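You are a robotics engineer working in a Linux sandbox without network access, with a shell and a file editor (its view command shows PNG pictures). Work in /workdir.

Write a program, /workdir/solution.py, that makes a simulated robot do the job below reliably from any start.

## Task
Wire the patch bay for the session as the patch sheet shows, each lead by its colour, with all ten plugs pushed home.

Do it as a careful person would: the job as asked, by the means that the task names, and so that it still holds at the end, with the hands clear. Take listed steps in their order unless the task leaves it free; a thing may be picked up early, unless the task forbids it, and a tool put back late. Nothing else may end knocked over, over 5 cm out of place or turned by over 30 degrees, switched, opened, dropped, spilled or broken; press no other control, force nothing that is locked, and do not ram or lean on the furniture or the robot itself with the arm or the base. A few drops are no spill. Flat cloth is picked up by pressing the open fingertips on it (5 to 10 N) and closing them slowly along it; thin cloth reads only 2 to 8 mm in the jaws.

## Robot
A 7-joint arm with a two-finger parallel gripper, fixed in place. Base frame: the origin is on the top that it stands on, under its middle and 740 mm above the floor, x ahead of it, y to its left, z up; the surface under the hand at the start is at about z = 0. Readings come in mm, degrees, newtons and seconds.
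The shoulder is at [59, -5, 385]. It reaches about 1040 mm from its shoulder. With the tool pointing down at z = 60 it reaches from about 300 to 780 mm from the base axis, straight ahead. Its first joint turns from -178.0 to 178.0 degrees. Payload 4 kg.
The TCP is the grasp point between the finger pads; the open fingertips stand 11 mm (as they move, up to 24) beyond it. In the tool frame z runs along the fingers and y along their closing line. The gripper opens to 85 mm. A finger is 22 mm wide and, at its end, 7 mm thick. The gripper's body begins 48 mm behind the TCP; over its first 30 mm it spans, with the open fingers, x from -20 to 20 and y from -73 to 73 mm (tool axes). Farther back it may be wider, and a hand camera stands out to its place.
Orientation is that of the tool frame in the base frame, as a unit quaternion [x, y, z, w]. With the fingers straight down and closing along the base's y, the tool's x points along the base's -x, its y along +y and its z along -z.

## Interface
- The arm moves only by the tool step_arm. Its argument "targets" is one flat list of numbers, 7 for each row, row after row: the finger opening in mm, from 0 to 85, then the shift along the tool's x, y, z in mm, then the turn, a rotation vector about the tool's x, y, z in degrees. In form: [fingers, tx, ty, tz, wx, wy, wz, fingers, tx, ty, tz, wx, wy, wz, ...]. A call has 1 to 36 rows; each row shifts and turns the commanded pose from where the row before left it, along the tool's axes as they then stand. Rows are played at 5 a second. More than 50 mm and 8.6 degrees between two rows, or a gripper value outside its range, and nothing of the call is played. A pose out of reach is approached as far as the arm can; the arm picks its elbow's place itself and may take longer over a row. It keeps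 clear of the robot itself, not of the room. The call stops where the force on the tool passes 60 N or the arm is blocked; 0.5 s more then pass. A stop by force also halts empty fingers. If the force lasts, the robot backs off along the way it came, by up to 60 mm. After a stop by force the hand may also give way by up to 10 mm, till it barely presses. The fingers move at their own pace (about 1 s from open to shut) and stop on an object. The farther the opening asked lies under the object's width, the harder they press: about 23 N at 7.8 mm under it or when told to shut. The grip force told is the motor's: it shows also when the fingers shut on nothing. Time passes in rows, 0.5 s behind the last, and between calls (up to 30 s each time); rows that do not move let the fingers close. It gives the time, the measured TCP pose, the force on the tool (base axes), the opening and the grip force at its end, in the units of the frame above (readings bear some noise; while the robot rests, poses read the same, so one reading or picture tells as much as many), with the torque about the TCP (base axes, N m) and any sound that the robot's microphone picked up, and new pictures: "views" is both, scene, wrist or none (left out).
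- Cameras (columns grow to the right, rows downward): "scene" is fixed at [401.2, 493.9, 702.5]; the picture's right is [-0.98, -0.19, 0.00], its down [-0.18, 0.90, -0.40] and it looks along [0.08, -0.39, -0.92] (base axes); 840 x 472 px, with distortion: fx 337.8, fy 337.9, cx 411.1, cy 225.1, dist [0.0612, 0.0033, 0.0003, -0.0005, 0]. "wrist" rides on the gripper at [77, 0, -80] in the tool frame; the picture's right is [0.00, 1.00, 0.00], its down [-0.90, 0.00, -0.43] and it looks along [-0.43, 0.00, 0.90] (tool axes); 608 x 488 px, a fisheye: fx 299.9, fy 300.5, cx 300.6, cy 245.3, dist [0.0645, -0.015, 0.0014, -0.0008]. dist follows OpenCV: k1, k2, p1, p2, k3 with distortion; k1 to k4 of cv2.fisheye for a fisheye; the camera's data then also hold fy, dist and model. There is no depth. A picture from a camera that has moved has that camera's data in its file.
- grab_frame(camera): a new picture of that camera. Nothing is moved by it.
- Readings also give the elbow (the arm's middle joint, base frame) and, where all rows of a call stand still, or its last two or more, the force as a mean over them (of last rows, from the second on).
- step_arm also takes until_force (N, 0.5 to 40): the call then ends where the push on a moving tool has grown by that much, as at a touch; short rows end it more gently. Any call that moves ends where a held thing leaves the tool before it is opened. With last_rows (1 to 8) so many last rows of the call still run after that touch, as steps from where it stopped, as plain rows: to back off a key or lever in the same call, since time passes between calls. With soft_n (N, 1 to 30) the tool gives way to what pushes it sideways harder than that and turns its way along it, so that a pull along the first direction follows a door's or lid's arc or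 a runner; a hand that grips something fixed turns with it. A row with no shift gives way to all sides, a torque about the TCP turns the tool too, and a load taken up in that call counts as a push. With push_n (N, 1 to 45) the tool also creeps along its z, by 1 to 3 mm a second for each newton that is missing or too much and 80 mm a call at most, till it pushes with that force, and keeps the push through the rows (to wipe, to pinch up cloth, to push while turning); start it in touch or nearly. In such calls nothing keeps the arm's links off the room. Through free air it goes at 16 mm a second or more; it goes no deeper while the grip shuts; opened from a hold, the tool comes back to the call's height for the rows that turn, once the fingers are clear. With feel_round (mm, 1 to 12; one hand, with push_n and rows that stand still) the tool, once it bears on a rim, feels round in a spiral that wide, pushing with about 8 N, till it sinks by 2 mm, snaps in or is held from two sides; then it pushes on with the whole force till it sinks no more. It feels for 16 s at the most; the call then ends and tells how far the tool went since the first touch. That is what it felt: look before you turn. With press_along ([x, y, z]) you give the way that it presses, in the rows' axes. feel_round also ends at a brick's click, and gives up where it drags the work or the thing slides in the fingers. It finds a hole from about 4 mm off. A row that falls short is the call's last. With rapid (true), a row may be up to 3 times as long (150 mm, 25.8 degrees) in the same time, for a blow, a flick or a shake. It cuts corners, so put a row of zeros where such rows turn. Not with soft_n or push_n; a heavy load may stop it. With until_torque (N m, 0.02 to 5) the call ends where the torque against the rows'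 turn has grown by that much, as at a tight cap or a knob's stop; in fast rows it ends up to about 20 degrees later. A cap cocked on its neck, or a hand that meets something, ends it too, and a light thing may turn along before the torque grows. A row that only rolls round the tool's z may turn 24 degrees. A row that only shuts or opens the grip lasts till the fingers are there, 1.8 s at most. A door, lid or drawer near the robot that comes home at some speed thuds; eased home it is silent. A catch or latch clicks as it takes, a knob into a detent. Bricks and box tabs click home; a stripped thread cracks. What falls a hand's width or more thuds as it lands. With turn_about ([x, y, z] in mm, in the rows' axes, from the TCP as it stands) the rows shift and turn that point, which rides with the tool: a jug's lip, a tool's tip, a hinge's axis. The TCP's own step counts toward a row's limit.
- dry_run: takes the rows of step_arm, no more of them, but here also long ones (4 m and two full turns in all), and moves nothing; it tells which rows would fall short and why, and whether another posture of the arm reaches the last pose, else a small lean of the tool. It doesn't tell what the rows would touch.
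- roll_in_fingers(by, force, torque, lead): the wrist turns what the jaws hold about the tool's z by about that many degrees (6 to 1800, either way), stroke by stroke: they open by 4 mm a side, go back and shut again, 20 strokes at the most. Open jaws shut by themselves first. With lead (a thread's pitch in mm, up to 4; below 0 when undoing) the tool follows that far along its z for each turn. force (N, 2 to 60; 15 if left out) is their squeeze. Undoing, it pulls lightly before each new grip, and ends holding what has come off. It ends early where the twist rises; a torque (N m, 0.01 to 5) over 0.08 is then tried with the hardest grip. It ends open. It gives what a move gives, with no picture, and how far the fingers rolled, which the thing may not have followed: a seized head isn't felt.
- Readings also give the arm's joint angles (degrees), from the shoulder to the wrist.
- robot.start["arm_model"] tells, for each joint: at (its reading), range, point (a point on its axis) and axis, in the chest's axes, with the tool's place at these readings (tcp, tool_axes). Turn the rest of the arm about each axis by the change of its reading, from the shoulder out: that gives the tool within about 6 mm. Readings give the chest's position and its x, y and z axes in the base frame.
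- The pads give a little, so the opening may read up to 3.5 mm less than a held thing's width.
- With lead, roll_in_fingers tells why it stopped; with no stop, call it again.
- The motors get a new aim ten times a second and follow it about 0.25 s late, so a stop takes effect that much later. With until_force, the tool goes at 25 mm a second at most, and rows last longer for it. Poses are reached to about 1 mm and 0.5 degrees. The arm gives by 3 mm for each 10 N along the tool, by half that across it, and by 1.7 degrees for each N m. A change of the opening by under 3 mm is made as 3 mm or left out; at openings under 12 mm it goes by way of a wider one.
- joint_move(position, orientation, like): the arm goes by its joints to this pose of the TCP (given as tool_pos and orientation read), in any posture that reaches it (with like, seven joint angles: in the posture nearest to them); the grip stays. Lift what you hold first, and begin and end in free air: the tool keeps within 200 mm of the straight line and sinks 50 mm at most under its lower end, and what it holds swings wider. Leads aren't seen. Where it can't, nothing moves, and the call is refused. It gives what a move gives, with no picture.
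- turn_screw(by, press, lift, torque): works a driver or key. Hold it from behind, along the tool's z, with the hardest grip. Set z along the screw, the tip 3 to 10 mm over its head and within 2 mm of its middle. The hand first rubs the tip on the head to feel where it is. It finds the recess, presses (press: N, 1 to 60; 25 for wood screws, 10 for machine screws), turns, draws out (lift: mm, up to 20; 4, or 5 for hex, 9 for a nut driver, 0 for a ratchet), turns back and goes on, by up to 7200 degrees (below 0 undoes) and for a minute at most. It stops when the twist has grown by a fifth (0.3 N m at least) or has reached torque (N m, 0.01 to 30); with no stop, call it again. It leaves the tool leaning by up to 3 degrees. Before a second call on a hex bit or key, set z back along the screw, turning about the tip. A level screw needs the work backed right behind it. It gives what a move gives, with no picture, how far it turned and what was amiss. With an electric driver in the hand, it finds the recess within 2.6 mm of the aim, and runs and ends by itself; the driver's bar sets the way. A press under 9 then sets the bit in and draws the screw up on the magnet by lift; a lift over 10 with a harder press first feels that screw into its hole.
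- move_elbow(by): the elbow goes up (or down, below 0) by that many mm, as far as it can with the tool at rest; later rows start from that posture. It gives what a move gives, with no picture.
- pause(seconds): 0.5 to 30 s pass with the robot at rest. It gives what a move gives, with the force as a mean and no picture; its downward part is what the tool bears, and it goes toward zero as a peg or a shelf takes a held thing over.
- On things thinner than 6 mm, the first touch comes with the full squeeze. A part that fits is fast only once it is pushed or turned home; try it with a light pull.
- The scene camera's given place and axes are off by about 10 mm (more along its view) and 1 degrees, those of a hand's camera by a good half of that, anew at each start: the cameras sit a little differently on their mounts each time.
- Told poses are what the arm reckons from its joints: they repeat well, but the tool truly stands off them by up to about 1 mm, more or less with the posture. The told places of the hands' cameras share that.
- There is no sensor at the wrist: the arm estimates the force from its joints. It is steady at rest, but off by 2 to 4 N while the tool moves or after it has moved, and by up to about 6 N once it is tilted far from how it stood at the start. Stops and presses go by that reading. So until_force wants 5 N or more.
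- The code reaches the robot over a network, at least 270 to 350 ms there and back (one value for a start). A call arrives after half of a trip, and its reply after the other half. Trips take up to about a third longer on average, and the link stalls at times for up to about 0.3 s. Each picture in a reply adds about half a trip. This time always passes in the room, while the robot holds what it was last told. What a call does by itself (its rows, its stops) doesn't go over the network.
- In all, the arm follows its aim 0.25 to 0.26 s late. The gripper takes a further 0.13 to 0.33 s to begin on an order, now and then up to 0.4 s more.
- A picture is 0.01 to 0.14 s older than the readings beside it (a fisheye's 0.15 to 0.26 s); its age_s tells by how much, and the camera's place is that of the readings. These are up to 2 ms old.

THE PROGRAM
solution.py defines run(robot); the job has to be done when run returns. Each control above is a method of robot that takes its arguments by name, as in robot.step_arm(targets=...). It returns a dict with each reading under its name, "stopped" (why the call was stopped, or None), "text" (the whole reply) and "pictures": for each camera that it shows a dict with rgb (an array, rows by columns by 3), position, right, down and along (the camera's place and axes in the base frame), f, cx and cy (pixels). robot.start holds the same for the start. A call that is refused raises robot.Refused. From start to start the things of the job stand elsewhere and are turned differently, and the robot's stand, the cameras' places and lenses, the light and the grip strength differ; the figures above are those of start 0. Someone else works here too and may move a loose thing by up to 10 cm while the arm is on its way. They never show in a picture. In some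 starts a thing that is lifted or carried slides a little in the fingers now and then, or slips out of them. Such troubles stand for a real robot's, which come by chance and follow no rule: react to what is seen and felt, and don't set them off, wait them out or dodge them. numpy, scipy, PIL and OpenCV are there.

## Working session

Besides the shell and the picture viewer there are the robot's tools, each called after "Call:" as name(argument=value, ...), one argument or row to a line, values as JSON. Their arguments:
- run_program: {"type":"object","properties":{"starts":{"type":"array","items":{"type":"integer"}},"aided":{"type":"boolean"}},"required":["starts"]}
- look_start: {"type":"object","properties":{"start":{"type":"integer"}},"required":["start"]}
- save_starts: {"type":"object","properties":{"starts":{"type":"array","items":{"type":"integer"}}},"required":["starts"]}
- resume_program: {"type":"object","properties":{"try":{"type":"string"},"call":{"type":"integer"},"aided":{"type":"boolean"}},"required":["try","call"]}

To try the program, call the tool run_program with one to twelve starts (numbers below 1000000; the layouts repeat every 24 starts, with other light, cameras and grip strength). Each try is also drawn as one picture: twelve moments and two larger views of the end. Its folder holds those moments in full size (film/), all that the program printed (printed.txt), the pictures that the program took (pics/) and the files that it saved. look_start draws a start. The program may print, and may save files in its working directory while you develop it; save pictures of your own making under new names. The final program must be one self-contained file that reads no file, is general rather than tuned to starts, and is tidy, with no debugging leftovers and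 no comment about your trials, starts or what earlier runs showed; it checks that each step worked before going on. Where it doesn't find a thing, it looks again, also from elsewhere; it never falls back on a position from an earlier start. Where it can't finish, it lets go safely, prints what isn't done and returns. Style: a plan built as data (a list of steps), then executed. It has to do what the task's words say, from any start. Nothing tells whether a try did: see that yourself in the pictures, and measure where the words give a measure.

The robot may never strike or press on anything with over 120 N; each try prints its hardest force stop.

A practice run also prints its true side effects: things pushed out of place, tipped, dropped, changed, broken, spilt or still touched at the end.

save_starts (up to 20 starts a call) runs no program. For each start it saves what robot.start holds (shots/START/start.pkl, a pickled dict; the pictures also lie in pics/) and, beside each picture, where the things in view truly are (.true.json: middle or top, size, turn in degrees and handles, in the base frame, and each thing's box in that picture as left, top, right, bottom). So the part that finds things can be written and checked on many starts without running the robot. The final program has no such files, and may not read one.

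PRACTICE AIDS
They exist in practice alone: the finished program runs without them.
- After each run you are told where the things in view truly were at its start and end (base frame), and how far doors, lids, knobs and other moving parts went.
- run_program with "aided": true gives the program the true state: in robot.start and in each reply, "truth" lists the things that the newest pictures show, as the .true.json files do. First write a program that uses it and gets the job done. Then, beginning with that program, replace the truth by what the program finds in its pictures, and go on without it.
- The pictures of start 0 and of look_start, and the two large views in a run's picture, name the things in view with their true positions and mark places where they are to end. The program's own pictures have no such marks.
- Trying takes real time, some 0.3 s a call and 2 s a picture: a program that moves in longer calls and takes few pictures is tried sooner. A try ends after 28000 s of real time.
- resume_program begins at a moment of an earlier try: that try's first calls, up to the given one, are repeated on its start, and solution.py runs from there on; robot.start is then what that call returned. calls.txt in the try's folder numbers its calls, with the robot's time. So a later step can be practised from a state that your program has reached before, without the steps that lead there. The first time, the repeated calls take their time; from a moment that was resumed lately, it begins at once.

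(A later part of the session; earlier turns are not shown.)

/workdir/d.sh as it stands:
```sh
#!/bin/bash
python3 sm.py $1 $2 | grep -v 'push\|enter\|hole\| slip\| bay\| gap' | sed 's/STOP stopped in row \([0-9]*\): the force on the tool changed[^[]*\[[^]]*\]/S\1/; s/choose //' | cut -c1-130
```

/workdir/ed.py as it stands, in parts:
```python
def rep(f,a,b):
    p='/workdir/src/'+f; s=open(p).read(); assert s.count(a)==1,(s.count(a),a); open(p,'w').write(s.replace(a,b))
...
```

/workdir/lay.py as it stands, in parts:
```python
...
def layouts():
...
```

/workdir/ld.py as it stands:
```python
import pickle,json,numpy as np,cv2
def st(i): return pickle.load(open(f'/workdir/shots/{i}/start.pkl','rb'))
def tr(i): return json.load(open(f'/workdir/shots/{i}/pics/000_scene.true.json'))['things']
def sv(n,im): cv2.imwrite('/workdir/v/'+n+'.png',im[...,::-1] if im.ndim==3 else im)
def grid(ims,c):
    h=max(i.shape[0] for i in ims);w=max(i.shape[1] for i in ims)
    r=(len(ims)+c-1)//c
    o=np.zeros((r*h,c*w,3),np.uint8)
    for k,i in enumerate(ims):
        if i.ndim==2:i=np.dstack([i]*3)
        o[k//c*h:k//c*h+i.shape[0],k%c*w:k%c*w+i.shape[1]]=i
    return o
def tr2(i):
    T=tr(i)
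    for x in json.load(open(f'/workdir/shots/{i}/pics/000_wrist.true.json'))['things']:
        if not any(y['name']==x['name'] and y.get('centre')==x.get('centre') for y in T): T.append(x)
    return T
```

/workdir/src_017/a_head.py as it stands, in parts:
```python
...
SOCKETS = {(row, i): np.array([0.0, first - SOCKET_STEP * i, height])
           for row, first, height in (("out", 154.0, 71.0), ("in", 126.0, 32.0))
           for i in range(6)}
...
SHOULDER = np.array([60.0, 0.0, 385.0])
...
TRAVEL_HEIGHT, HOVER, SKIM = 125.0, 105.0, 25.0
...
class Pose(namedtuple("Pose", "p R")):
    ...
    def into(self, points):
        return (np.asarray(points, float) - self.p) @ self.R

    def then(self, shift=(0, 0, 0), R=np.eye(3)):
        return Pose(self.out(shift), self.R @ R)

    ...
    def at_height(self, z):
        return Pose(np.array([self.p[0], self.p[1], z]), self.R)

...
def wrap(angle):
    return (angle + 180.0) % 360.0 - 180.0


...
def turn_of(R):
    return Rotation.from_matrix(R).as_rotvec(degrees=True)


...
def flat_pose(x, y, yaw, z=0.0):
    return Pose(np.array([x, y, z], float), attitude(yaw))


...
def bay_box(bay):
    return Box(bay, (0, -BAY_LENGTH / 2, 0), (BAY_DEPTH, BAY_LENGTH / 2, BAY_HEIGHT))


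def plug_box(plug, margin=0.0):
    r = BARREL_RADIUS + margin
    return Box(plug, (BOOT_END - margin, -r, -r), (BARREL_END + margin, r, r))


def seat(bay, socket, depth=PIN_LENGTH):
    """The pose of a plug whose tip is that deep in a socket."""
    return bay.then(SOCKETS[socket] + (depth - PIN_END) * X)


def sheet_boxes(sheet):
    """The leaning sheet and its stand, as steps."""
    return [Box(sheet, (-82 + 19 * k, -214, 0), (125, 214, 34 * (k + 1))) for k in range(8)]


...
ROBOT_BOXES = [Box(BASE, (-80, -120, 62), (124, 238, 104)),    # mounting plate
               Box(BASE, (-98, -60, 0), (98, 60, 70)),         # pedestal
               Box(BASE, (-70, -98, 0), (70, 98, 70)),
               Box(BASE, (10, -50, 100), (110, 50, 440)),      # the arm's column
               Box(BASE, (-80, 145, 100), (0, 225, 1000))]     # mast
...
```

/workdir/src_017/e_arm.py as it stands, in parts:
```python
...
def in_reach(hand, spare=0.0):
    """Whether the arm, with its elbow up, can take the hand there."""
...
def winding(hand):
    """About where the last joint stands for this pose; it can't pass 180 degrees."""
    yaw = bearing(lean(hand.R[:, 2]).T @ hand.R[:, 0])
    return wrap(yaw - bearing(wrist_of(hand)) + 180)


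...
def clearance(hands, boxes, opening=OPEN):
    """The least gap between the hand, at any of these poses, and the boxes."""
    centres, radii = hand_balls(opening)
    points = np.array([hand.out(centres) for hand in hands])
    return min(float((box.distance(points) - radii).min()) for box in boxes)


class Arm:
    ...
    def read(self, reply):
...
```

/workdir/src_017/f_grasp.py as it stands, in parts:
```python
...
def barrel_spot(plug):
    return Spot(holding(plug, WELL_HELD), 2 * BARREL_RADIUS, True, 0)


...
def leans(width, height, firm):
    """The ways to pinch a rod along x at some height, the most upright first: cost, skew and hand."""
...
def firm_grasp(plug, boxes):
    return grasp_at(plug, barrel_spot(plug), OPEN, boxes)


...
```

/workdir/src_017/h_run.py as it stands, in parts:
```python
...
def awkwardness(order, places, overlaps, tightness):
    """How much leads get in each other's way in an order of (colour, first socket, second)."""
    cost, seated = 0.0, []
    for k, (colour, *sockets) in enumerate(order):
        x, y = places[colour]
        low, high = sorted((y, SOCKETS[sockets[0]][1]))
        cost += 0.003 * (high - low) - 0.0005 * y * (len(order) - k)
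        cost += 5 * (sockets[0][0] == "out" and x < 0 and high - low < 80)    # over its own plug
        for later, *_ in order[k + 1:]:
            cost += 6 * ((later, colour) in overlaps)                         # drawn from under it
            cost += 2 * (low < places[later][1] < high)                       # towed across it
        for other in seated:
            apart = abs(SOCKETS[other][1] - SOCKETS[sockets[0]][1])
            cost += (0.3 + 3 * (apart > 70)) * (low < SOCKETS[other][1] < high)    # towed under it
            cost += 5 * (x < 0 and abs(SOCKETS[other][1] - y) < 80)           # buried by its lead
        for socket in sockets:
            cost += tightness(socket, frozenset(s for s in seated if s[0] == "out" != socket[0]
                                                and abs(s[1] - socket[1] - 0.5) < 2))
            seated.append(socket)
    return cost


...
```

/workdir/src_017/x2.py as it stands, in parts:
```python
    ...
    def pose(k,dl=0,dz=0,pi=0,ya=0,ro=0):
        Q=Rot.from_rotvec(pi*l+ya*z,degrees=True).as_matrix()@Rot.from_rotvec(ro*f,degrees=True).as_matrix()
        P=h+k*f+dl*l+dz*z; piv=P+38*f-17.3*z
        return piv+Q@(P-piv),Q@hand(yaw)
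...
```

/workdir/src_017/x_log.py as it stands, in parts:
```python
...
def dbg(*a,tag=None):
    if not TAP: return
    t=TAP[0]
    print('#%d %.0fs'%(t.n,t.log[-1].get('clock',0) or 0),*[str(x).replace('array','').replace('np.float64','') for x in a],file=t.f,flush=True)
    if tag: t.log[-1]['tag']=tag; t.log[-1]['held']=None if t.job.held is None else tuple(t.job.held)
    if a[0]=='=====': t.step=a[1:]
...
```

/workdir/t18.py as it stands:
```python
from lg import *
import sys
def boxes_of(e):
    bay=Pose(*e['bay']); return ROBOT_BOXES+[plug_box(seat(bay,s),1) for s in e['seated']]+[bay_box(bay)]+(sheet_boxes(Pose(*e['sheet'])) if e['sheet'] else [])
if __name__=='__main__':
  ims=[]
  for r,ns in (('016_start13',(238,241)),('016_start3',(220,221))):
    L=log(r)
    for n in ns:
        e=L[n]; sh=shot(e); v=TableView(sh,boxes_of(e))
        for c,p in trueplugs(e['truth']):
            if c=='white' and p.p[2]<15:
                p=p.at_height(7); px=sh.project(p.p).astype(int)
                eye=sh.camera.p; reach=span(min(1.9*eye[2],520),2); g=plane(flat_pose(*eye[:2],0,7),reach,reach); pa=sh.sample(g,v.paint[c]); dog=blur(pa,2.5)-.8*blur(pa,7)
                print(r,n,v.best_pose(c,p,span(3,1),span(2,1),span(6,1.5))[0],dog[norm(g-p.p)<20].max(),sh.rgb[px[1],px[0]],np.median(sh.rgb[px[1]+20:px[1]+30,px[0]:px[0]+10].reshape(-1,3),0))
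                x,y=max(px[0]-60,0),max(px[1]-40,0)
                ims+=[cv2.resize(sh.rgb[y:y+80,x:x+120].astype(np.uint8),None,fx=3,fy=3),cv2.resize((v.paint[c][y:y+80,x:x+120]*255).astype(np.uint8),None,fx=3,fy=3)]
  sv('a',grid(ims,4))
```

View /workdir/v/a.png

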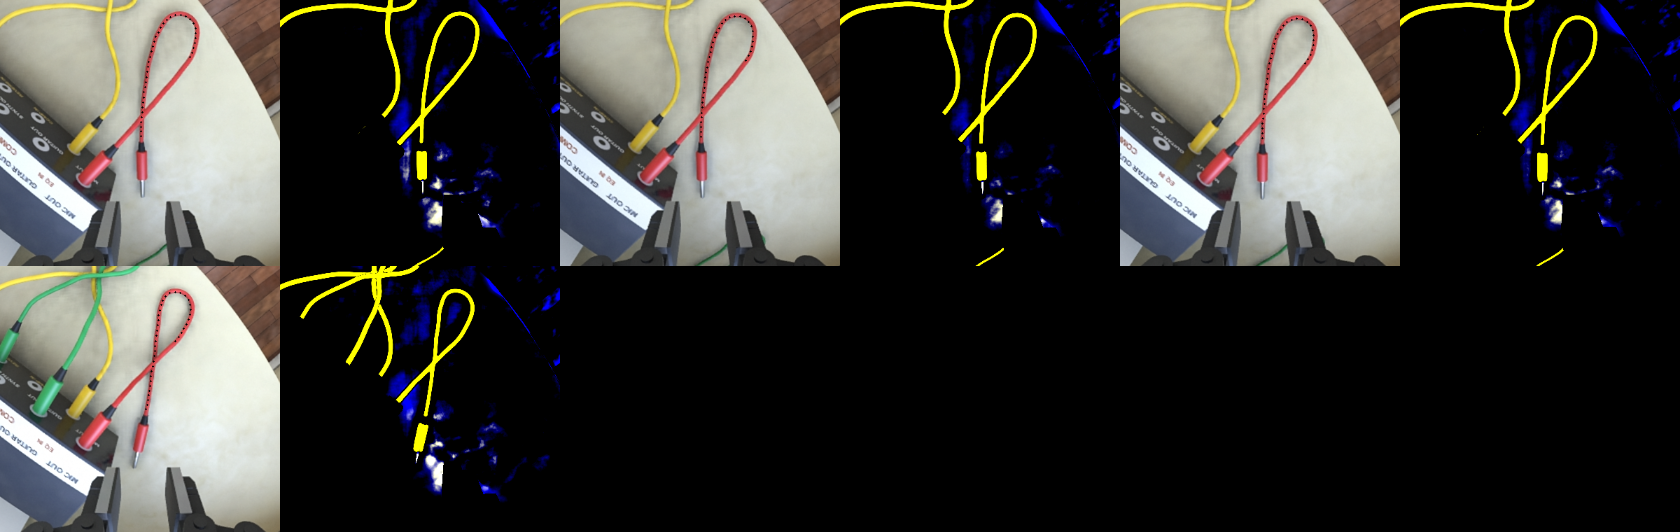

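```bash
cd /workdir && cat wb.py; python3 wb.py '01[67]*' | cut -c1-220
```

```text
# where each plug was first chosen (first close look) per connect
import sys,glob,re,os,time
for d in sorted(glob.glob('/workdir/runs/'+sys.argv[1]),key=lambda d:int(d.split('start')[-1])):
    L=open(d+'/dbg.txt').read().strip().split('\n'); o=[]; seen=set(); want=None
    for l in L:
        if '=====' in l:
            w=re.findall(r'\w+',l.split('=====')[1]); k=w[0][0].upper()+w[1][0]+w[2]
            want=k if k not in seen else None; seen.add(k); last=None
        elif want and 'choose' in l:
            m=re.findall(r'\(\((-?\d+), (-?\d+), (-?\d+)\)',l)
            if m: last=m
        elif want and ('grip' in l or 'raked' in l or 'TROUBLE' in l):
            if sum(s[0]==want[0] for s in seen)==2: o.append(want+' '+(','.join(last[0]) if last else '-'))
            want=None
    print(d.split('/')[-1],' | '.join(o),L[-1],time.strftime('%H:%M',time.gmtime(os.path.getmtime(d+'/dbg.txt'))))
016_start0 Yi0 -121,-177,-61 | Gi2 -38,137,42 | Ri1 -83,236,76 | Bo4 -105,-291,-50 | Wo5 -150,-262,-68 #224 789s end 69 11:32
017_start1 Yi0 -117,-177,-59 | Ri1 -34,202,45 | Gi2 -125,249,63 | Bo4 -103,-301,-50 | Wo5 -152,-267,-70 #324 1111s end 115 12:39
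017_start2 Yi0 -113,-172,-57 | Ri1 -32,191,40 | Gi2 -131,262,69 | Bo4 -97,-303,-48 | Wo5 -154,-266,-71 #282 953s end 87 12:35
016_start3 Yi0 -102,-110,-81 | Ri1 -34,205,46 | Gi2 -133,250,68 | Bo4 -109,-304,-53 | Wo5 41,-474,16 #265 933s end 90 11:35
017_start4 Ro0 -82,197,38 | Yi0 -101,-153,-51 | Gi2 -135,256,63 | Bo4 -74,-277,-60 | Wo5 -155,-257,-69 #189 645s end 41 12:28
016_start5 Yi0 -108,-170,-53 | Ri1 -80,85,-76 | Gi2 -121,246,53 | Bo4 -82,-287,-41 | Wo5 -151,-266,-69 #204 779s end 79 11:33
016_start6 Yi0 -97,-109,-79 | Ri1 -82,233,74 | Gi2 -87,268,72 | Bo4 -105,-304,-52 | Wo5 -159,-266,-72 #211 782s end 75 11:31
016_start7 Yi0 -139,-176,-61 | Ri1 -67,256,36 | Gi2 -127,265,66 | Bo4 -103,-300,-49 | Wo5 -160,-262,-73 #200 761s end 71 11:30
016_start8 Yi0 -113,-185,-59 | Ri1 -73,227,69 | Gi2 -146,256,73 | Bo4 -67,-247,-74 | Wo5 -132,-259,-61 #204 728s end 62 11:30
017_start9 Ro0 -74,174,32 | Yi0 -116,-179,-60 | Gi2 -125,256,60 | Bo4 -129,-279,-50 | Wo5 -143,-265,-67 #191 658s end 45 12:28
017_start10 Yi0 -123,-176,-64 | Ri1 -44,205,48 | Gi2 -130,255,66 | Bo4 -104,-298,-51 | Wo5 -152,-267,-69 #173 635s end 43 12:27
016_start11 Ro0 -79,151,68 | Yi0 -138,-181,-68 | Gi2 -124,263,63 | Bo4 -102,-297,-50 | Wo5 -142,-266,-66 #189 676s end 55 11:28
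017_start12 Yi0 -103,-111,-82 | Ri1 -77,256,41 | Gi2 -120,254,63 | Bo4 -104,-303,-50 | Wo5 -143,-261,-66 #187 682s end 50 12:28
016_start13 Yi0 -128,-180,-64 | Ro0 -80,176,81 | Gi2 -142,256,72 | Bo4 -110,-312,-55 | Wo5 141,-468,1 #429 1666s end 219 11:48
016_start14 Yi0 -101,-191,-49 | Ri1 -64,225,64 | Gi2 -126,248,64 | Bo4 -43,-200,-44 | Wo5 -145,-254,-65 #212 736s end 64 11:30
017_start15 Yi0 -119,-176,-60 | Ri1 -78,277,42 | Gi2 -120,258,64 | Bo4 -104,-304,-51 | Wo5 -148,-264,-67 #178 622s end 39 12:27
016_start17 Yi0 -125,-187,-64 | Ri1 136,221,13 | Gi2 -125,260,65 | Bo4 -77,-284,-56 | Wo5 -154,-265,-70 #218 767s end 57 11:31
016_start22 Yi0 -48,-185,-39 | Ri1 -51,221,57 | Gi2 -115,246,60 | Bo4 -189,-174,-91 | Wo5 -137,-256,-64 #184 634s end 45 11:28
016_start23 Yi0 -103,-113,-81 | Ri1 -50,216,54 | Gi2 -126,254,66 | Bo4 -41,-233,-7 | Wo5 -118,-270,-78 #495 1913s end 338 11:58
017_start24 Yi0 -122,-176,-61 | Gi2 -125,255,63 | Ri1 -86,294,46 | Bo4 -100,-290,-48 | Wo5 -148,-266,-68 #198 708s end 50 12:29
017_start27 Yi0 -104,-112,-83 | Ri1 -82,259,43 | Gi2 -131,251,66 | Bo4 -106,-308,-54 | Wo5 -155,-267,-71 #181 648s end 45 12:28
017_start30 Yi0 -108,-134,-51 | Ri1 -35,224,16 | Gi2 -89,269,73 | Bo4 -107,-304,-52 | Wo5 -159,-265,-73 #211 743s end 55 12:29
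017_start37 Yi0 -128,-182,-64 | Ro0 -97,230,60 | Gi2 -134,264,64 | Bo4 -113,-310,-55 | Wo5 -158,-266,-71 #285 979s end 73 12:34
017_start47 Yi0 -130,-183,-65 | Ri1 -85,291,45 | Gi2 -122,250,62 | Bo4 -57,-252,-23 | Wo5 -123,-266,-79 #211 732s end 48 12:29
```

```bash
cd /workdir && ./d.sh 017_start2 36:140 | cut -c1-200 | head -60; echo; ./d.sh 017_start37 88:195 | head -70
```

```text
41 ===== red (out,0)
41 [((57,225,12),None),((48,266,12),(20,s0/26[3,5]))]
42 [((48,265,11),(20,s0/26[3,0])),((57,224,12),(168,s148/17[3,-15]))]
44 grip s0/26[3,0] short -0.3 w 13.6 [ 4.7 0. -0.9] [ 1. -1. 1.]
56 ===== red (in,1)
56 [((-32,191,39),None)]
57 [((-32,191,40),(154,s154/17[0,0]))]
62 grip s154/17[0,0] short -0.4 w 4.0 [96.8 8.3 0.4] [ 1. -2. 1.]
62 park (-95,195,30) (-182,152,21) 2
66 [((-95,195,30),(4,s0/26[3,0]))]
67 [((-40,152,35),(148,s148/17[0,0]))]
68 [((-41,151,34),(154,s154/17[0,0]))]
73 grip s154/17[0,0] short -0.1 w 3.6 [94.6 18.6 0.1] [ 0. -3. 0.]
73 park (-95,195,30) (-183,157,12) 2
77 [((-95,195,30),(4,s0/26[3,0]))]
78 [((-49,131,14),(136,s136/17[0,0]))]
79 [((-52,133,17),(136,s136/17[0,0]))]
84 grip s136/17[0,0] short 0.2 w 4.0 [60.1 7.7 0.2] [ 0. -1. 0.]
84 park (-95,195,15) (-154,184,3) 2
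88 [((-95,195,15),(4,s0/26[3,0]))]
90 [((-25,178,31),(160,s160/17[0,0]))]
91 [((-26,182,26),(148,s142/17[0,0]))]
96 grip s142/17[0,0] short -0.1 w 0.0 [69.4 18.1 0.6] [-1. -2. 3.]
98 TROUBLE the fingers did not close on the plug alone
100 ===== red (in,1)
100 [((-24,182,26),None)]
101 [((-24,180,29),(148,s148/17[0,0]))]
106 grip s148/17[0,0] short 0.6 w 4.4 [85.4 3.1 -0. ] [ 0. -1. 3.]
106 park (-95,195,30) (-167,149,30) 2
110 [((-95,195,30),(4,s0/26[3,0]))]
111 [((-30,205,39),(166,s166/17[0,0]))]
112 [((-29,204,39),(166,s166/17[0,0]))]
117 grip s166/17[0,0] short -0.2 w 4.4 [120.2 9.2 0.3] [ 1. -0. 1.]
117 park (-95,195,30) (-201,137,24) 2
121 [((-95,195,30),(4,s0/26[3,0]))]
123 [((-42,175,31),(154,s154/17[0,0]))]
124 [((-42,174,32),(160,s160/17[0,0]))]
129 grip s160/17[0,0] short -0.2 w 4.0 [109.3 -1.3 0.5] [ 0. -1. 2.]
129 park (-95,195,30) (-190,141,30) 2
133 [((-95,195,30),(4,s0/26[3,0]))]
135 [((-34,180,25),(164,s154/17[0,0]))]
136 [((-33,180,25),(172,s172/17[0,0]))]

88 grip s0/26[15,5] short 1.6 w 12.7 [ 5.7 0. -7.4] [-1. -1. -0.]
93 STOP stopped in row 6: the held thing left the tool; the commanded pose is [684.7,-227.3,100.1] [-0.3,-0.2,0.3]
108 ===== green (in,2)
108 [((-135,261,63),(98,s50/26[13,-29]))]
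109 [((-134,264,64),(98,s50/26[13,-29]))]
113 grip s50/26[13,-29] short 0.9 w 14.0 [ 4.5 0. -11.2] [-1. -1. -1.]
113 park (-70,255,75) (-73,245,75) 2
117 [((-70,255,75),(24,s0/26[3,-20]))]
118 [((-67,252,44),(130,s50/26[12,-15]))]
122 grip s50/26[12,-15] short 0.0 w 13.5 [ 5.4 0. -6.5] [-1. -1. 0.]
122 park (-95,240,75) (-97,233,74) 2
126 [((-95,240,75),(24,s0/26[3,-20]))]
127 [((-92,244,51),(103,s50/26[10,-30]))]
128 [((-90,246,53),(94,s50/26[6,-20]))]
132 grip s50/26[6,-20] short -0.0 w 14.0 [ 4.6 0. -6.7] [ 0. -1. -0.]
132 park (-70,240,75) (-72,233,75) 2
136 [((-70,240,75),(20,s0/26[0,-20]))]
137 [((-68,239,40),(127,s50/26[12,-10]))]
141 grip s50/26[12,-10] short -0.6 w 13.5 [ 4.6 -0. -5.5] [-1. -1. -1.]
141 park (-95,240,75) (-96,234,73) 2
145 [((-95,240,75),(70,s0/26[3,-20]))]
146 [((-94,244,53),(129,s90/26[13,-19]))]
150 grip s90/26[13,-19] short -0.4 w 14.0 [-9.6 0. -2.4] [-1. -0. 0.]
150 park (-70,240,75) (-68,248,74) 2
154 [((-70,240,75),(65,s0/26[0,-20]))]
155 [((-74,239,40),(152,s110/18[16,-19]))]
156 [((-74,239,42),(138,s50/26[12,-10]))]
160 grip s50/26[12,-10] short -0.4 w 14.0 [ 4.9 -0. -5. ] [-1. -1. 1.]
160 park (-95,240,75) (-96,234,73) 2
164 TROUBLE no green plug could be gripped firmly
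166 ===== green (in,2)
166 [((-93,241,75),(70,s0/26[3,-20]))]
167 [((-91,244,52),(143,s50/26[10,-30]))]
168 [((-88,246,54),(128,s50/26[12,-15]))]
173 grip s50/26[12,-15] short -0.8 w 14.0 [ 4. 0. -5.8] [-1. -0. 1.]
173 park (-70,240,75) (-71,234,74) 2
177 [((-70,240,75),(110,s0/26[0,-20]))]
178 [((-70,236,41),(148,s110/18[13,-19]))]
179 [((-70,234,42),(156,s110/18[21,0]))]
184 STOP stopped in row 1: the held thing left the tool; the commanded pose is [792.1,-340.8,28.7] [-1.0,-1.4,1.4]
184 grip s110/18[21,0] short -0.1 w 0.0 [-38. 0. -5.5] [-2. -2. 4.]
186 TROUBLE the fingers did not close on the plug alone
188 ===== green (in,2)
188 [((-70,234,42),(179,s90/26[6,-20]))]
189 [((-74,240,41),(163,s90/26[15,-5]))]
193 grip s90/26[15,-5] short -0.0 w 14.0 [-10.4 0. -2.9] [-1. -1. 1.]
193 park (-120,225,30) (-111,229,28) 2
```

```bash
cd /workdir && cat t21.py; cat lg.py | head -40; cat lay.py | head -30
```

```text
from t18 import *
import solution as S,time
from solution import *
S.where=lambda p:0
for a in sys.argv[1:]:
    r,n=a.split(':'); r=r.replace('.','_start'); n=int(n); L=log(r)
    while 'wrist' not in L[n]['pictures']: n-=1
    e=L[n]; c=e['step'][0]; v=TableView(shot(e),boxes_of(e)); j=Job.__new__(Job); j.bay=Pose(*e['bay']); j.sheet=Pose(*e['sheet']); j.seated=e['seated']; j.misses=[]
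    f=lambda p:'%d,%d,%d'%(*j.bay.into(p.p)[:2],wrap(p.yaw-j.bay.yaw))
    P=v.plugs(c)
    if not P: print(a,'none seen'); continue
    t0=time.time(); m,p=j.choose(c,P,v); t1=time.time(); o=[a,[f(q) for q in P if q is not p],f(p),len(v.cable(c,p)),m and (S.kind(m),round(m.cost))]
    if m and not m.spot.firm:
        j.lying={c:[q for q in P if q is not p]}; j.arm=Arm.__new__(Arm); j.arm.hand=j.arm.aim=m.hand; j.arm.joints=[0]*6+[winding(m.hand)]; j.held=m.held
        q,h=j.parking(c); w=j.low_way(h); o+=['>',f(q),'h',f(h),firm_grasp(q,j.obstacles()).cost,w and len(w)]
    print(*o,'%.1f %.1f'%(t1-t0,time.time()-t1))
import glob,pickle,numpy as np,cv2
from lib import *
from ld import *
def log(run):
    return pickle.load(open(sorted(glob.glob('/workdir/runs/%s'%run))[-1]+'/log.pkl','rb'))
def handof(e):
    tool=Rotation.from_quat(e['orientation']).as_matrix()
    return Pose(e['tool_pos']+GRIP_BEYOND_TCP*tool[:,2],tool@TOOL_IN_HAND)
def shot(e,mount=None):
    return Shot(e['pictures']['wrist'],e.get('mount',np.zeros(6)) if mount is None else mount,handof(e),e['width'])
def pics(L,tag=None): return [e for e in L if 'wrist' in e.get('pictures',{}) and (tag is None or e.get('tag')==tag)]
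def truebay(T):
    b=[x for x in T if x['name']=='patch bay'][0]
    return flat_pose(*b['centre'][:2],b['yaw']+90).then((-60,0,0))
def alltruth(L):
    T={}
    for e in L[::-1]:
        for x in e.get('truth',[]): T[x['name']]=x
    return list(T.values())
def trueplugs(T):
    return [(x['name'].split()[0],flat_pose(*x['centre'][:2],x['yaw']+90,x['centre'][2]).then((-9,0,0))) for x in T if x['name'].endswith('plug')]
def recal(L):
    P=pics(L)[2:6]; bay=Pose(*P[0]['bay']); S=[]; m=np.zeros(6)
    for k,e in enumerate(P):
        sh=shot(e,m); r=find_rings(sh,bay)
        n=name_rings(r,bay,list(SOCKETS)) if k==0 else near_rings(r,bay,list(SOCKETS),20)
        if n: S.append(sighting(sh,n))
        bay,m,f=fit_bay(S,bay,m)
    return bay,m,f
import pickle,os,lg
from lib import *
from ld import *
def layouts():
    if not os.path.exists('v/lay.pkl'):
        R=[]
        for s in range(24):
            T=tr2(s); P_=st(s)['pictures']
            b=[x for x in T if x['name']=='patch bay']
            bay=lg.truebay(T) if b else max(bay_guesses(Shot(P_['scene']))[:1]+bay_guesses(Shot(P_['wrist']))[:1],key=lambda g:g[0])[1]
            t=[x for x in T if x['name']=='patch sheet']; sheet=flat_pose(*t[0]['centre'][:2],t[0]['yaw']+90).then((-26,0,0)) if t else bay.then((300,0,0))
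            R.append((tuple(bay),tuple(sheet),[(c,tuple(P)) for c,P in lg.trueplugs(T)]))
        pickle.dump(R,open('v/lay.pkl','wb'))
    for s,(bay,sheet,plugs) in enumerate(pickle.load(open('v/lay.pkl','rb'))):
        ly={}
        for c,P in plugs: ly.setdefault(c,[]).append(Pose(*P).at_height(7))
        yield s,Pose(*bay),Pose(*sheet),ly
```

```bash
cd /workdir && cat > t23.py <<'E'
from lay import *
import sys
for s,bay,sheet,ly in layouts():
    boxes=ROBOT_BOXES+[bay_box(bay)]+sheet_boxes(sheet)+[plug_box(seat(bay,k),1) for k in (("out",0),("in",0))]
    o=[]
    for x,y,yaw in ((-32,191,40),(-34,203,45),(-45,205,48),(-35,224,16),(-50,216,54),(-80,255,42),(-128,256,64)):
        plug=bay.then(*flat_pose(x,y,yaw,7)); g=firm_grasp(plug,boxes)
        # which limit
        ok=[]
        for cost,skew,hand in leans(14.0,7.0,True):
            h=barrel_spot(plug).pose.at_height(0).then(*hand)
            ok.append((in_reach(h),in_reach(h.then(65*Z)),abs(winding(h))<170,clearance([h.then(up*Z) for up in (0,15,35,65,HOVER)],boxes,26)>4))
        ok=np.array(ok)
        o.append('%s'%(round(g.cost) if g else '-%d/%d/%d/%d'%tuple(ok.sum(0))))
    print(s,bay.p[:2].round(),round(bay.yaw),bay.into(SHOULDER)[:2].round(),len(ok),*o)
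print(sorted({(round(c[0]),) for c in leans(14.0,7.0,True)})[-1])
for c,sk,h in leans(14.0,7.0,True)[::25]: print(round(c),turn_of(sk).round(),turn_of(h.R).round(),h.p.round(1))
E
python3 t23.py
```

```text
0 [545. 226.] -98 [ 292. -449.] 153 -92/92/153/0 -81/81/153/6 -78/80/153/16 -43/45/153/58 39 22 40
1 [ 505. -223.] -128 [  98. -488.] 153 -122/118/153/0 -114/112/153/6 -112/112/153/16 30 14 14 14
2 [534. 214.] -99 [ 286. -435.] 153 -106/103/153/0 -97/96/153/6 -94/94/153/16 -58/58/153/58 34 18 27
3 [537. 184.] -104 [ 294. -418.] 153 -116/111/153/0 -109/108/153/6 -106/100/153/16 -68/69/153/58 34 14 22
4 [ 553. -204.] -136 [ 213. -490.] 153 -91/93/153/0 -81/85/153/6 -76/81/153/16 -41/48/153/58 39 22 40
5 [ 559. -187.] -144 [ 294. -444.] 153 -94/93/153/0 -87/90/153/6 -80/81/153/16 -44/52/153/58 39 22 40
6 [ 554. -184.] -122 [ 106. -516.] 153 -99/99/153/0 -89/91/153/6 -85/90/153/16 -49/52/153/58 34 22 24
7 [ 583. -187.] -128 [ 175. -527.] 153 -66/74/153/0 -56/64/153/6 -53/61/153/16 -24/32/153/58 -39/54/153/37 -1/6/153/152 -0/3/153/153
8 [ 553. -210.] -136 [ 209. -494.] 153 -91/91/153/0 -78/82/153/6 -72/80/153/16 -38/44/153/58 39 22 40
9 [537. 216.] -90 [ 216. -477.] 153 -97/97/153/0 -93/93/153/6 -88/89/153/16 -51/55/153/58 34 22 28
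10 [ 477. -208.] -136 [ 155. -440.] 153 -139/135/153/0 42 38 4 14 4 9
11 [ 559. -191.] -141 [ 267. -462.] 153 -92/92/153/0 -81/82/153/6 -78/80/153/16 -43/46/153/58 39 22 40
12 [531. 242.] -97 [ 297. -438.] 153 -95/95/153/0 -92/92/153/6 -81/86/153/16 -47/55/153/58 39 18 40
13 [ 583. -174.] -136 [ 255. -489.] 153 -75/77/153/0 -62/69/153/6 -59/65/153/16 -29/35/153/58 -48/57/153/37 27 -0/3/153/153
14 [ 535. -198.] -136 [ 204. -473.] 153 -109/108/153/0 -102/101/153/6 -97/97/153/16 -58/62/153/58 34 18 24
15 [ 507. -227.] -132 [ 130. -484.] 153 -118/115/153/0 -112/110/153/6 -109/106/153/16 -71/72/153/58 34 14 19
16 [ 544. -183.] -140 [ 253. -452.] 153 -108/106/153/0 -97/97/153/6 -96/96/153/16 -57/58/153/58 34 18 27
17 [ 581. -176.] -142 [ 302. -460.] 153 -76/77/153/0 -65/74/153/6 -61/66/153/16 -31/39/153/58 -53/59/153/37 27 -0/4/153/153
18 [521. 189.] -78 [  89. -490.] 153 -122/118/153/0 -114/112/153/6 -112/112/153/16 30 14 14 14
19 [ 496. -261.] -140 [ 166. -481.] 153 -111/110/153/0 -105/104/153/6 -103/102/153/16 -64/67/153/58 34 18 20
20 [ 519. -242.] -138 [ 179. -487.] 153 -106/105/153/0 -97/97/153/6 -90/96/153/16 -52/59/153/58 34 18 24
21 [ 495. -277.] -134 [ 103. -505.] 153 -108/106/153/0 -100/100/153/6 -98/99/153/16 -59/64/153/58 34 18 20
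22 [523. 195.] -93 [ 219. -452.] 153 -120/114/153/0 -110/109/153/6 -107/106/153/16 -71/71/153/58 34 14 20
23 [ 579. -177.] -133 [ 224. -500.] 153 -77/79/153/0 -65/73/153/6 -60/69/153/16 -29/36/153/58 -51/59/153/37 27 -0/5/153/153
(52,)
0 [0. 0. 0.] [0. 0. 0.] [0.  0.  7.3]
20 [-3.  0.  0.] [-3.  5. -0.] [0.2 0.1 9. ]
24 [-3.  0.  0.] [ -3. -20.   1.] [-1.2  0.2 10.3]
30 [-3. -0. 15.] [ -2. -10.  15.] [-0.3  0.   8.7]
34 [ 3.  0. 15.] [ 2.  5. 15.] [ 0.2 -0.1  9. ]
39 [-6. -1. 15.] [ -4. -16.  16.] [-0.9  0.1 10.2]
52 [ 15.  -2. -15.] [ 16.   3. -14.] [ 0.1 -1.  10.5]
```

```bash
cd /workdir && cat > wr.py <<'E'
import sys,glob,re,os
col=sys.argv[2]
rows=[]
for d in sorted(glob.glob('/workdir/runs/'+sys.argv[1])):
    if not os.path.exists(d+'/dbg.txt'): continue
    L=open(d+'/dbg.txt').read().strip().split('\n'); order=[]; cur=None; info={}
    for l in L:
        if '=====' in l:
            w=re.findall(r'\w+',l.split('=====')[1]); cur=w[0][0].upper()+w[1][0]+w[2]
            if cur not in order: order.append(cur); info[cur]=[None,0,0,None]
        elif cur and 'choose' in l and not info[cur][1]+info[cur][2]:
            m=re.findall(r'\(\((-?\d+), (-?\d+), (-?\d+)\)',l)
            if m: info[cur][0]=m
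        elif cur and ' grip ' in l: info[cur][1]+=1
        elif cur and 'TROUBLE' in l: info[cur][2]+=1
    R=[k for k in order if k[0]==col]
    if len(R)==2 and info[R[1]][0]: rows.append((R[0],''.join(k[0] for k in order[:order.index(R[0]):2]),d.split('/')[-1].replace('start',''),'/'.join(','.join(q) for q in info[R[0]][0] or []),info[R[0]][1:3],','.join(info[R[1]][0][0]),info[R[1]][1:3]))
for r in sorted(rows): print(*r)
E
python3 wr.py '01[3-7]*' R
```

```text
Ri1  014_4 -85,173,-1/-83,214,1 [1, 0] -69,143,63 [1, 0]
Ri1  014_9 -79,179,5/-76,138,5 [1, 0] -48,126,48 [1, 0]
Ri1  016_11 -125,183,40/-98,152,40 [1, 0] -79,151,68 [1, 0]
Ri1  017_4 -85,173,-1/-83,215,1 [1, 0] -82,197,38 [1, 0]
Ri1  017_9 -79,178,4/-76,137,4 [1, 0] -74,174,32 [1, 0]
Ri1 Y 016_13 156,248,19/169,209,19 [1, 0] -80,176,81 [1, 0]
Ri1 Y 017_37 156,249,19/170,210,18 [1, 0] -97,230,60 [1, 0]
Ro0 GY 014_0 132,291,-19/118,252,-17 [1, 0] -80,231,74 [1, 0]
Ro0 Y 014_17 116,279,20/130,240,19 [1, 0] 136,221,12 [1, 0]
Ro0 Y 015_14 85,223,-11 [2, 0] -69,225,65 [1, 0]
Ro0 Y 015_22 134,313,15/145,273,15 [1, 0] -69,228,66 [1, 0]
Ro0 Y 015_5 63,266,4 [2, 4] 62,228,2 [2, 2]
Ro0 Y 015_7 94,260,-12/88,219,-11 [2, 0] -150,0,-89 [1, 0]
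Ro0 Y 015_8 32,226,-11 [4, 2] -38,97,-49 [2, 0]
Ro0 Y 016_14 91,264,-12/83,224,-11 [1, 0] -64,225,64 [1, 0]
Ro0 Y 016_17 114,280,20/128,241,20 [1, 0] 136,221,13 [2, 1]
Ro0 Y 016_22 134,313,15/144,273,15 [1, 0] -51,221,57 [1, 0]
Ro0 Y 016_23 19,234,-9/25,275,-9 [5, 1] -50,216,54 [5, 4]
Ro0 Y 016_3 -37,263,14/-27,222,14 [1, 0] -34,205,46 [6, 2]
Ro0 Y 016_5 62,266,5/62,227,2 [2, 0] -80,85,-76 [2, 0]
Ro0 Y 016_6 64,229,-19/77,268,-19 [5, 1] -82,233,74 [1, 0]
Ro0 Y 016_7 96,259,-12/89,218,-12 [3, 0] -67,256,36 [1, 0]
Ro0 Y 016_8 38,271,-6/34,230,-5 [2, 0] -73,227,69 [1, 0]
Ro0 Y 017_1 109,272,10/117,231,11 [1, 0] -34,202,45 [11, 6]
Ro0 Y 017_10 28,264,9/34,223,8 [1, 0] -44,205,48 [1, 0]
Ro0 Y 017_12 5,271,-1/4,230,0 [2, 0] -77,256,41 [1, 0]
Ro0 Y 017_15 143,262,7/138,303,7 [1, 0] -78,277,42 [1, 0]
Ro0 Y 017_2 48,265,11/57,224,12 [1, 0] -32,191,40 [10, 2]
Ro0 Y 017_27 -36,261,13/-26,221,13 [1, 0] -82,259,43 [1, 0]
Ro0 Y 017_30 64,230,-19/76,270,-18 [2, 0] -35,224,16 [2, 0]
Ro0 Y 017_47 24,277,-8/18,235,-8 [2, 0] -85,291,45 [2, 0]
Ro0 YB 014_14 84,223,-11 [2, 0] -35,198,21 [3, 3]
Ro0 YB 014_7 97,259,-12/91,218,-12 [2, 0] -269,41,-112 [0, 8]
Ro0 YG 015_0 106,245,6/109,227,17 [1, 4] 107,248,6 [2, 0]
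Ro0 YG 016_0 131,293,-19/115,254,-15 [1, 0] -83,236,76 [1, 0]
Ro0 YG 017_24 129,293,-19/118,253,-18 [1, 0] -86,294,46 [2, 0]
```

```bash
cd /workdir && cat t15.py; python3 - <<'E'
from ed import *
f='src/h_run.py'
rep(f,'''        cost += 5 * (sockets[0][0] == "out" and x < 0 and high - low < 80)    # over its own plug
''','''        cost += 5 * (sockets[0][0] == "out" and high - low < 160)             # over its own plug
''')
rep(f,'''            cost += (0.3 + 3 * (apart > 70)) * (low < SOCKETS[other][1] < high)    # towed under it
''','''            if low < SOCKETS[other][1] < high:                                # towed past it
                cost += 0.3 + 3 * (apart > 70) + 1.2 * (other[0] == sockets[0][0] == "in")
''')
E
./mk.sh src/x_log.py; python3 t15.py | cut -c1-200
```

```text
import solution as S, time, sys
from solution import *
import lay
S.where=lambda p:0
W=dict(red=[('out',0),('in',1)],yellow=[('out',3),('in',0)],blue=[('out',4),('in',5)],green=[('out',1),('in',2)],white=[('out',5),('in',4)])
for s,bay,sheet,ly in lay.layouts():
    j=Job.__new__(Job); j.bay=Pose(*bay); j.sheet=Pose(*sheet); j.seated={}; j.misses=[]; j.overlaps=set(); j.wiring=W
    j.lying={c:[Pose(*p) for p in v] for c,v in ly.items()}
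    plan=wiring_plan(j); t1=time.time(); o=[]
    f=lambda p:'%d,%d,%d'%(*j.bay.into(p.p)[:2],wrap(p.yaw-j.bay.yaw))
    for a,b in zip(plan[:10:2],plan[1:10:2]):
        t='%s%s%d'%(a.colour[0].upper(),a.socket[0][0],a.socket[1])
        if j.lying.get(a.colour):
            m,p=j.choose(a.colour,j.lying[a.colour],None)
            j.lying[a.colour]=[q for q in j.lying[a.colour] if q is not p]
            if not m: t+=' NONE '+f(p)
            elif not m.spot.firm:
                j.arm=Arm.__new__(Arm); j.arm.hand=j.arm.aim=m.hand; j.arm.joints=[0]*6+[winding(m.hand)]; j.held=m.held
                q,h=j.parking(a.colour); w=j.low_way(h)
                t+=' %s %s > %s c%d w%s'%(f(p),kind(m).replace(' ',''),f(q)+"h"+f(h),firm_grasp(q,j.obstacles()).cost,w and len(w))
        j.lying[a.colour]=[]; j.seated[a.socket]=j.seated[b.socket]=a.colour; o.append(t)
    print(s,' | '.join(o),'%.1f'%(time.time()-t1))
0 Yo3 | Ro0 | Go1 -1,324,6 s110/18[18,0] > -69,239,0h-32,239,0 c18 w2 | Bi5 | Wi4 2.2
1 Yo3 | Ro0 | Go1 | Bi5 | Wi4 0.5
2 Yo3 | Ro0 | Go1 | Bi5 | Wi4 0.5
3 Yo3 | Ro0 | Go1 | Bi5 190,-325,17 s50/26[-13,-19] > -50,-330,0h-57,-330,0 c0 w2 | Wi4 1.8
4 Ri1 | Yo3 | Go1 -55,319,30 s110/18[27,0] > -95,255,30h-62,272,29 c22 w2 | Bi5 | Wi4 1.4
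5 Yo3 | Ri1 | Go1 45,348,45 s50/26[13,-19] > -50,270,45h-55,264,41 c22 w2 | Bi5 | Wi4 0.8
6 Yo3 | Ro0 79,269,-18 s110/18[13,19] > -150,180,0h-111,180,0 c9 wNone | Go1 | Bi5 | Wi4 3.2
7 Yo3 | Ro0 90,255,-7 s110/18[12,5] > -119,179,0h-82,179,0 c13 wNone | Go1 182,304,-1 s110/18[21,-5] > -119,209,0h-83,209,0 c22 w3 | Bi5 | Wi4 4.7
8 Yo3 | Ro0 NONE 25,229,-3 | Go1 107,357,-10 s110/18[24,0] > -70,255,0h-32,254,0 c22 w3 | Bi5 | Wi4 125,-376,24 s50/26[0,-35] > -50,-375,30h-57,-379,30 c0 w2 4.6
9 Ri1 | Yo3 | Go1 | Bi5 121,-345,25 s50/26[-13,-19] > -49,-345,30h-56,-348,30 c0 w2 | Wi4 1.0
10 Yo3 18,-270,146 s50/26[3,10] > -50,-270,0h-54,-269,0 c4 w2 | Ro0 | Go1 | Bi5 | Wi4 1.8
11 Ri1 | Yo3 | Go1 39,370,3 s110/18[27,0] > -69,269,14h-34,278,15 c22 w2 | Bi5 | Wi4 3.2
12 Yo3 | Ro0 | Go1 | Bi5 | Wi4 1.7
13 Yo3 | Ro0 | Go1 110,339,-4 s110/18[21,0] > -70,255,0h-32,254,0 c27 w3 | Bi5 | Wi4 2.5
14 Yo3 | Ro0 | Go1 7,365,5 s110/18[27,0] > -49,255,30h-17,273,29 c13 w2 | Bi5 | Wi4 2.4
15 Yo3 | Ro0 | Go1 | Bi5 | Wi4 0.2
16 Yo3 | Ro0 | Go1 -47,345,41 s50/26[13,-24] > -49,270,45h-55,264,42 c18 w2 | Bi5 | Wi4 2.9
17 Yo3 | Ro0 | Go1 -65,298,5 s110/18[21,0] > -50,270,30h-17,287,29 c27 w2 | Bi5 | Wi4 1.3
18 Yo3 | Ro0 | Go1 | Bi5 | Wi4 0.0
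19 Ri1 | Yo3 | Go1 | Bi5 | Wi4 0.1
20 Yo3 | Ri1 | Go1 | Bi5 | Wi4 0.1
21 Yo3 | Ri1 | Go1 -7,330,18 s110/18[24,0] > -69,239,0h-32,239,0 c13 w2 | Bi5 | Wi4 1.2
22 Yo3 | Ro0 | Go1 63,368,-18 s110/18[21,0] > -50,240,-15h-14,230,-14 c9 w2 | Bi5 | Wi4 1.2
23 Yo3 | Ro0 23,276,-7 s90/26[3,20] > -58,244,-7h-36,295,-10 c27 w2 | Go1 74,352,11 s110/18[27,0] > -70,270,30h-37,286,29 c27 w2 | Bi5 | Wi4 4.8Traceback (most recent call last):
  File "<stdin>", line 3, in <module>
  File "/workdir/ed.py", line 2, in rep
    p='/workdir/src/'+f; s=open(p).read(); assert s.count(a)==1,(s.count(a),a); open(p,'w').write(s.replace(a,b))
                           ~~~~^^^
FileNotFoundError: [Errno 2] No such file or directory: '/workdir/src/src/h_run.py'
```

```bash
cd /workdir && python3 - <<'E'
from ed import *
f='h_run.py'
rep(f,'''        cost += 5 * (sockets[0][0] == "out" and x < 0 and high - low < 80)    # over its own plug
''','''        cost += 5 * (sockets[0][0] == "out" and high - low < 160)             # over its own plug
''')
rep(f,'''            cost += (0.3 + 3 * (apart > 70)) * (low < SOCKETS[other][1] < high)    # towed under it
''','''            if low < SOCKETS[other][1] < high:                                # towed past it
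                cost += 0.3 + 3 * (apart > 70) + 1.2 * (other[0] == sockets[0][0] == "in")
''')
E
./mk.sh src/x_log.py; python3 t15.py | sed 's/ [-0-9N][^|]*//g' | awk '{print $1,$2,$3,$4,$5,$6,$7,$8,$9,$10}' | tr -d '|' | tr '\n' ';'
```

```text
0 Ri1  Yo3  Go1 Bi5  Wi4 ;1 Ri1  Yo3  Go1  Bi5  Wi4;2 Ri1  Yo3  Go1  Bi5  Wi4;3 Ri1  Yo3  Go1  Bi5 Wi4 ;4 Ri1  Yo3  Go1 Bi5  Wi4 ;5 Yo3  Ri1  Go1 Bi5  Wi4 ;6 Ri1 Yo3  Go1  Bi5  Wi4 ;7 Ri1 Yo3  Go1 Bi5  Wi4  ;8 Ri1 Yo3  Go1 Bi5  Wi4  ;9 Ri1  Yo3  Go1  Bi5 Wi4 ;10 Ri1  Yo3 Go1  Bi5  Wi4 ;11 Ri1  Yo3  Go1 Bi5  Wi4 ;12 Ri1  Yo3  Go1  Bi5  Wi4;13 Ri1  Yo3  Go1 Bi5  Wi4 ;14 Yi0  Ri1  Go1 Bi5  Wi4 ;15 Ri1  Yo3  Go1  Bi5  Wi4;16 Ri1  Yo3  Go1 Bi5  Wi4 ;17 Ri1  Yo3  Go1 Bi5  Wi4 ;18 Ri1  Yo3  Go1  Bi5  Wi4;19 Ri1  Yo3  Go1  Bi5  Wi4;20 Ri1  Yo3  Go1  Bi5  Wi4;21 Yi0  Ri1  Go1 Bi5  Wi4 ;22 Ri1  Yo3  Go1 Bi5  Wi4 ;23 Ri1 Yo3  Go1 Bi5  Wi4  ;
```

```bash
cd /workdir && python3 - <<'E'
from lay import *
for s,bay,sheet,ly in layouts():
    print(s,*['%s %d,%d,%d'%(c[0].upper(),*np.mean([bay.into(p.p)[:2] for p in ly[c]],0),wrap(ly[c][0].yaw-bay.yaw)) for c in ('red','yellow','green','blue','white') if c in ly],sep=' | ')
E
```

```text
0 | R 123,272,-18 | Y -12,-268,22 | G -3,344,5 | B 209,-356,-15 | W 4,-444,19
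1 | R 82,253,10 | Y -57,-233,-7 | G 152,354,-4 | B -7,-325,-6 | W -39,-424,-5
2 | R 47,264,12 | Y 148,-247,10 | G -26,350,18 | B 46,-328,-4 | W 33,-421,8
3 | R -40,245,14 | Y 93,-248,15 | G -5,362,14 | B 196,-345,17 | W 29,-451,15
4 | R -81,192,1 | Y -87,-228,-3 | G -66,337,28 | B 63,-274,-28 | W 93,-439,-12
5 | Y -7,-243,1 | G 29,362,43 | B 133,-266,4 | W 128,-419,28
6 | R 79,269,-18 | Y 10,-256,-18 | G 181,305,21 | B 0,-335,-20 | W -95,-409,-30
7 | R 88,234,-7 | Y 119,-323,-17 | G 183,325,-1 | B 13,-337,-14 | W -31,-445,-20
8 | R 26,249,-3 | Y -11,-259,-13 | G 111,378,-10 | B 129,-263,16 | W 134,-395,24
9 | R -75,159,4 | Y -10,-248,7 | G 151,351,0 | B 130,-364,25 | W -54,-447,31
10 | R 27,264,9 | Y 28,-242,-174 | G 117,372,2 | B 75,-327,-1 | W -35,-457,20
11 | R -111,168,40 | Y 32,-244,4 | G 37,391,3 | B 176,-348,-16 | W 15,-437,23
12 | R 2,250,0 | Y 128,-241,0 | G 20,336,-1 | B 19,-335,-1 | W 17,-444,37
13 | R 166,234,17 | Y 38,-264,8 | G 111,361,-4 | B -2,-344,4 | W 124,-441,0
14 | R 78,250,-9 | Y -83,-164,-28 | G 5,386,5 | B 46,-253,-25 | W -41,-415,9
15 | R 139,282,8 | Y 8,-244,2 | G -19,346,-3 | B 0,-331,-6 | W -20,-412,5
16 | R 24,257,14 | Y -15,-248,10 | G -61,360,41 | B 89,-255,4 | W -32,-406,-26
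17 | R 128,241,21 | Y 22,-253,18 | G -66,319,5 | B 188,-297,-19 | W 137,-443,13
18 | R -37,282,-21 | Y -110,-211,-13 | G 164,270,14 | B -111,-309,-13 | W 44,-355,-48
19 | R -103,176,-3 | Y -116,-185,0 | G 51,352,-2 | B 0,-324,4 | W -1,-446,2
20 | R -105,232,-4 | Y -70,-216,1 | G 27,306,-17 | B 144,-255,-26 | W 109,-352,0
21 | R -118,225,20 | Y -100,-161,-6 | G -14,350,18 | B -8,-256,-8 | W 22,-378,31
22 | R 138,293,15 | Y -78,-218,25 | G 70,388,-18 | B -73,-326,-3 | W -52,-448,38
23 | R 20,254,-7 | Y 46,-257,-5 | G 70,372,11 | B 45,-337,0 | W 164,-377,-18
```

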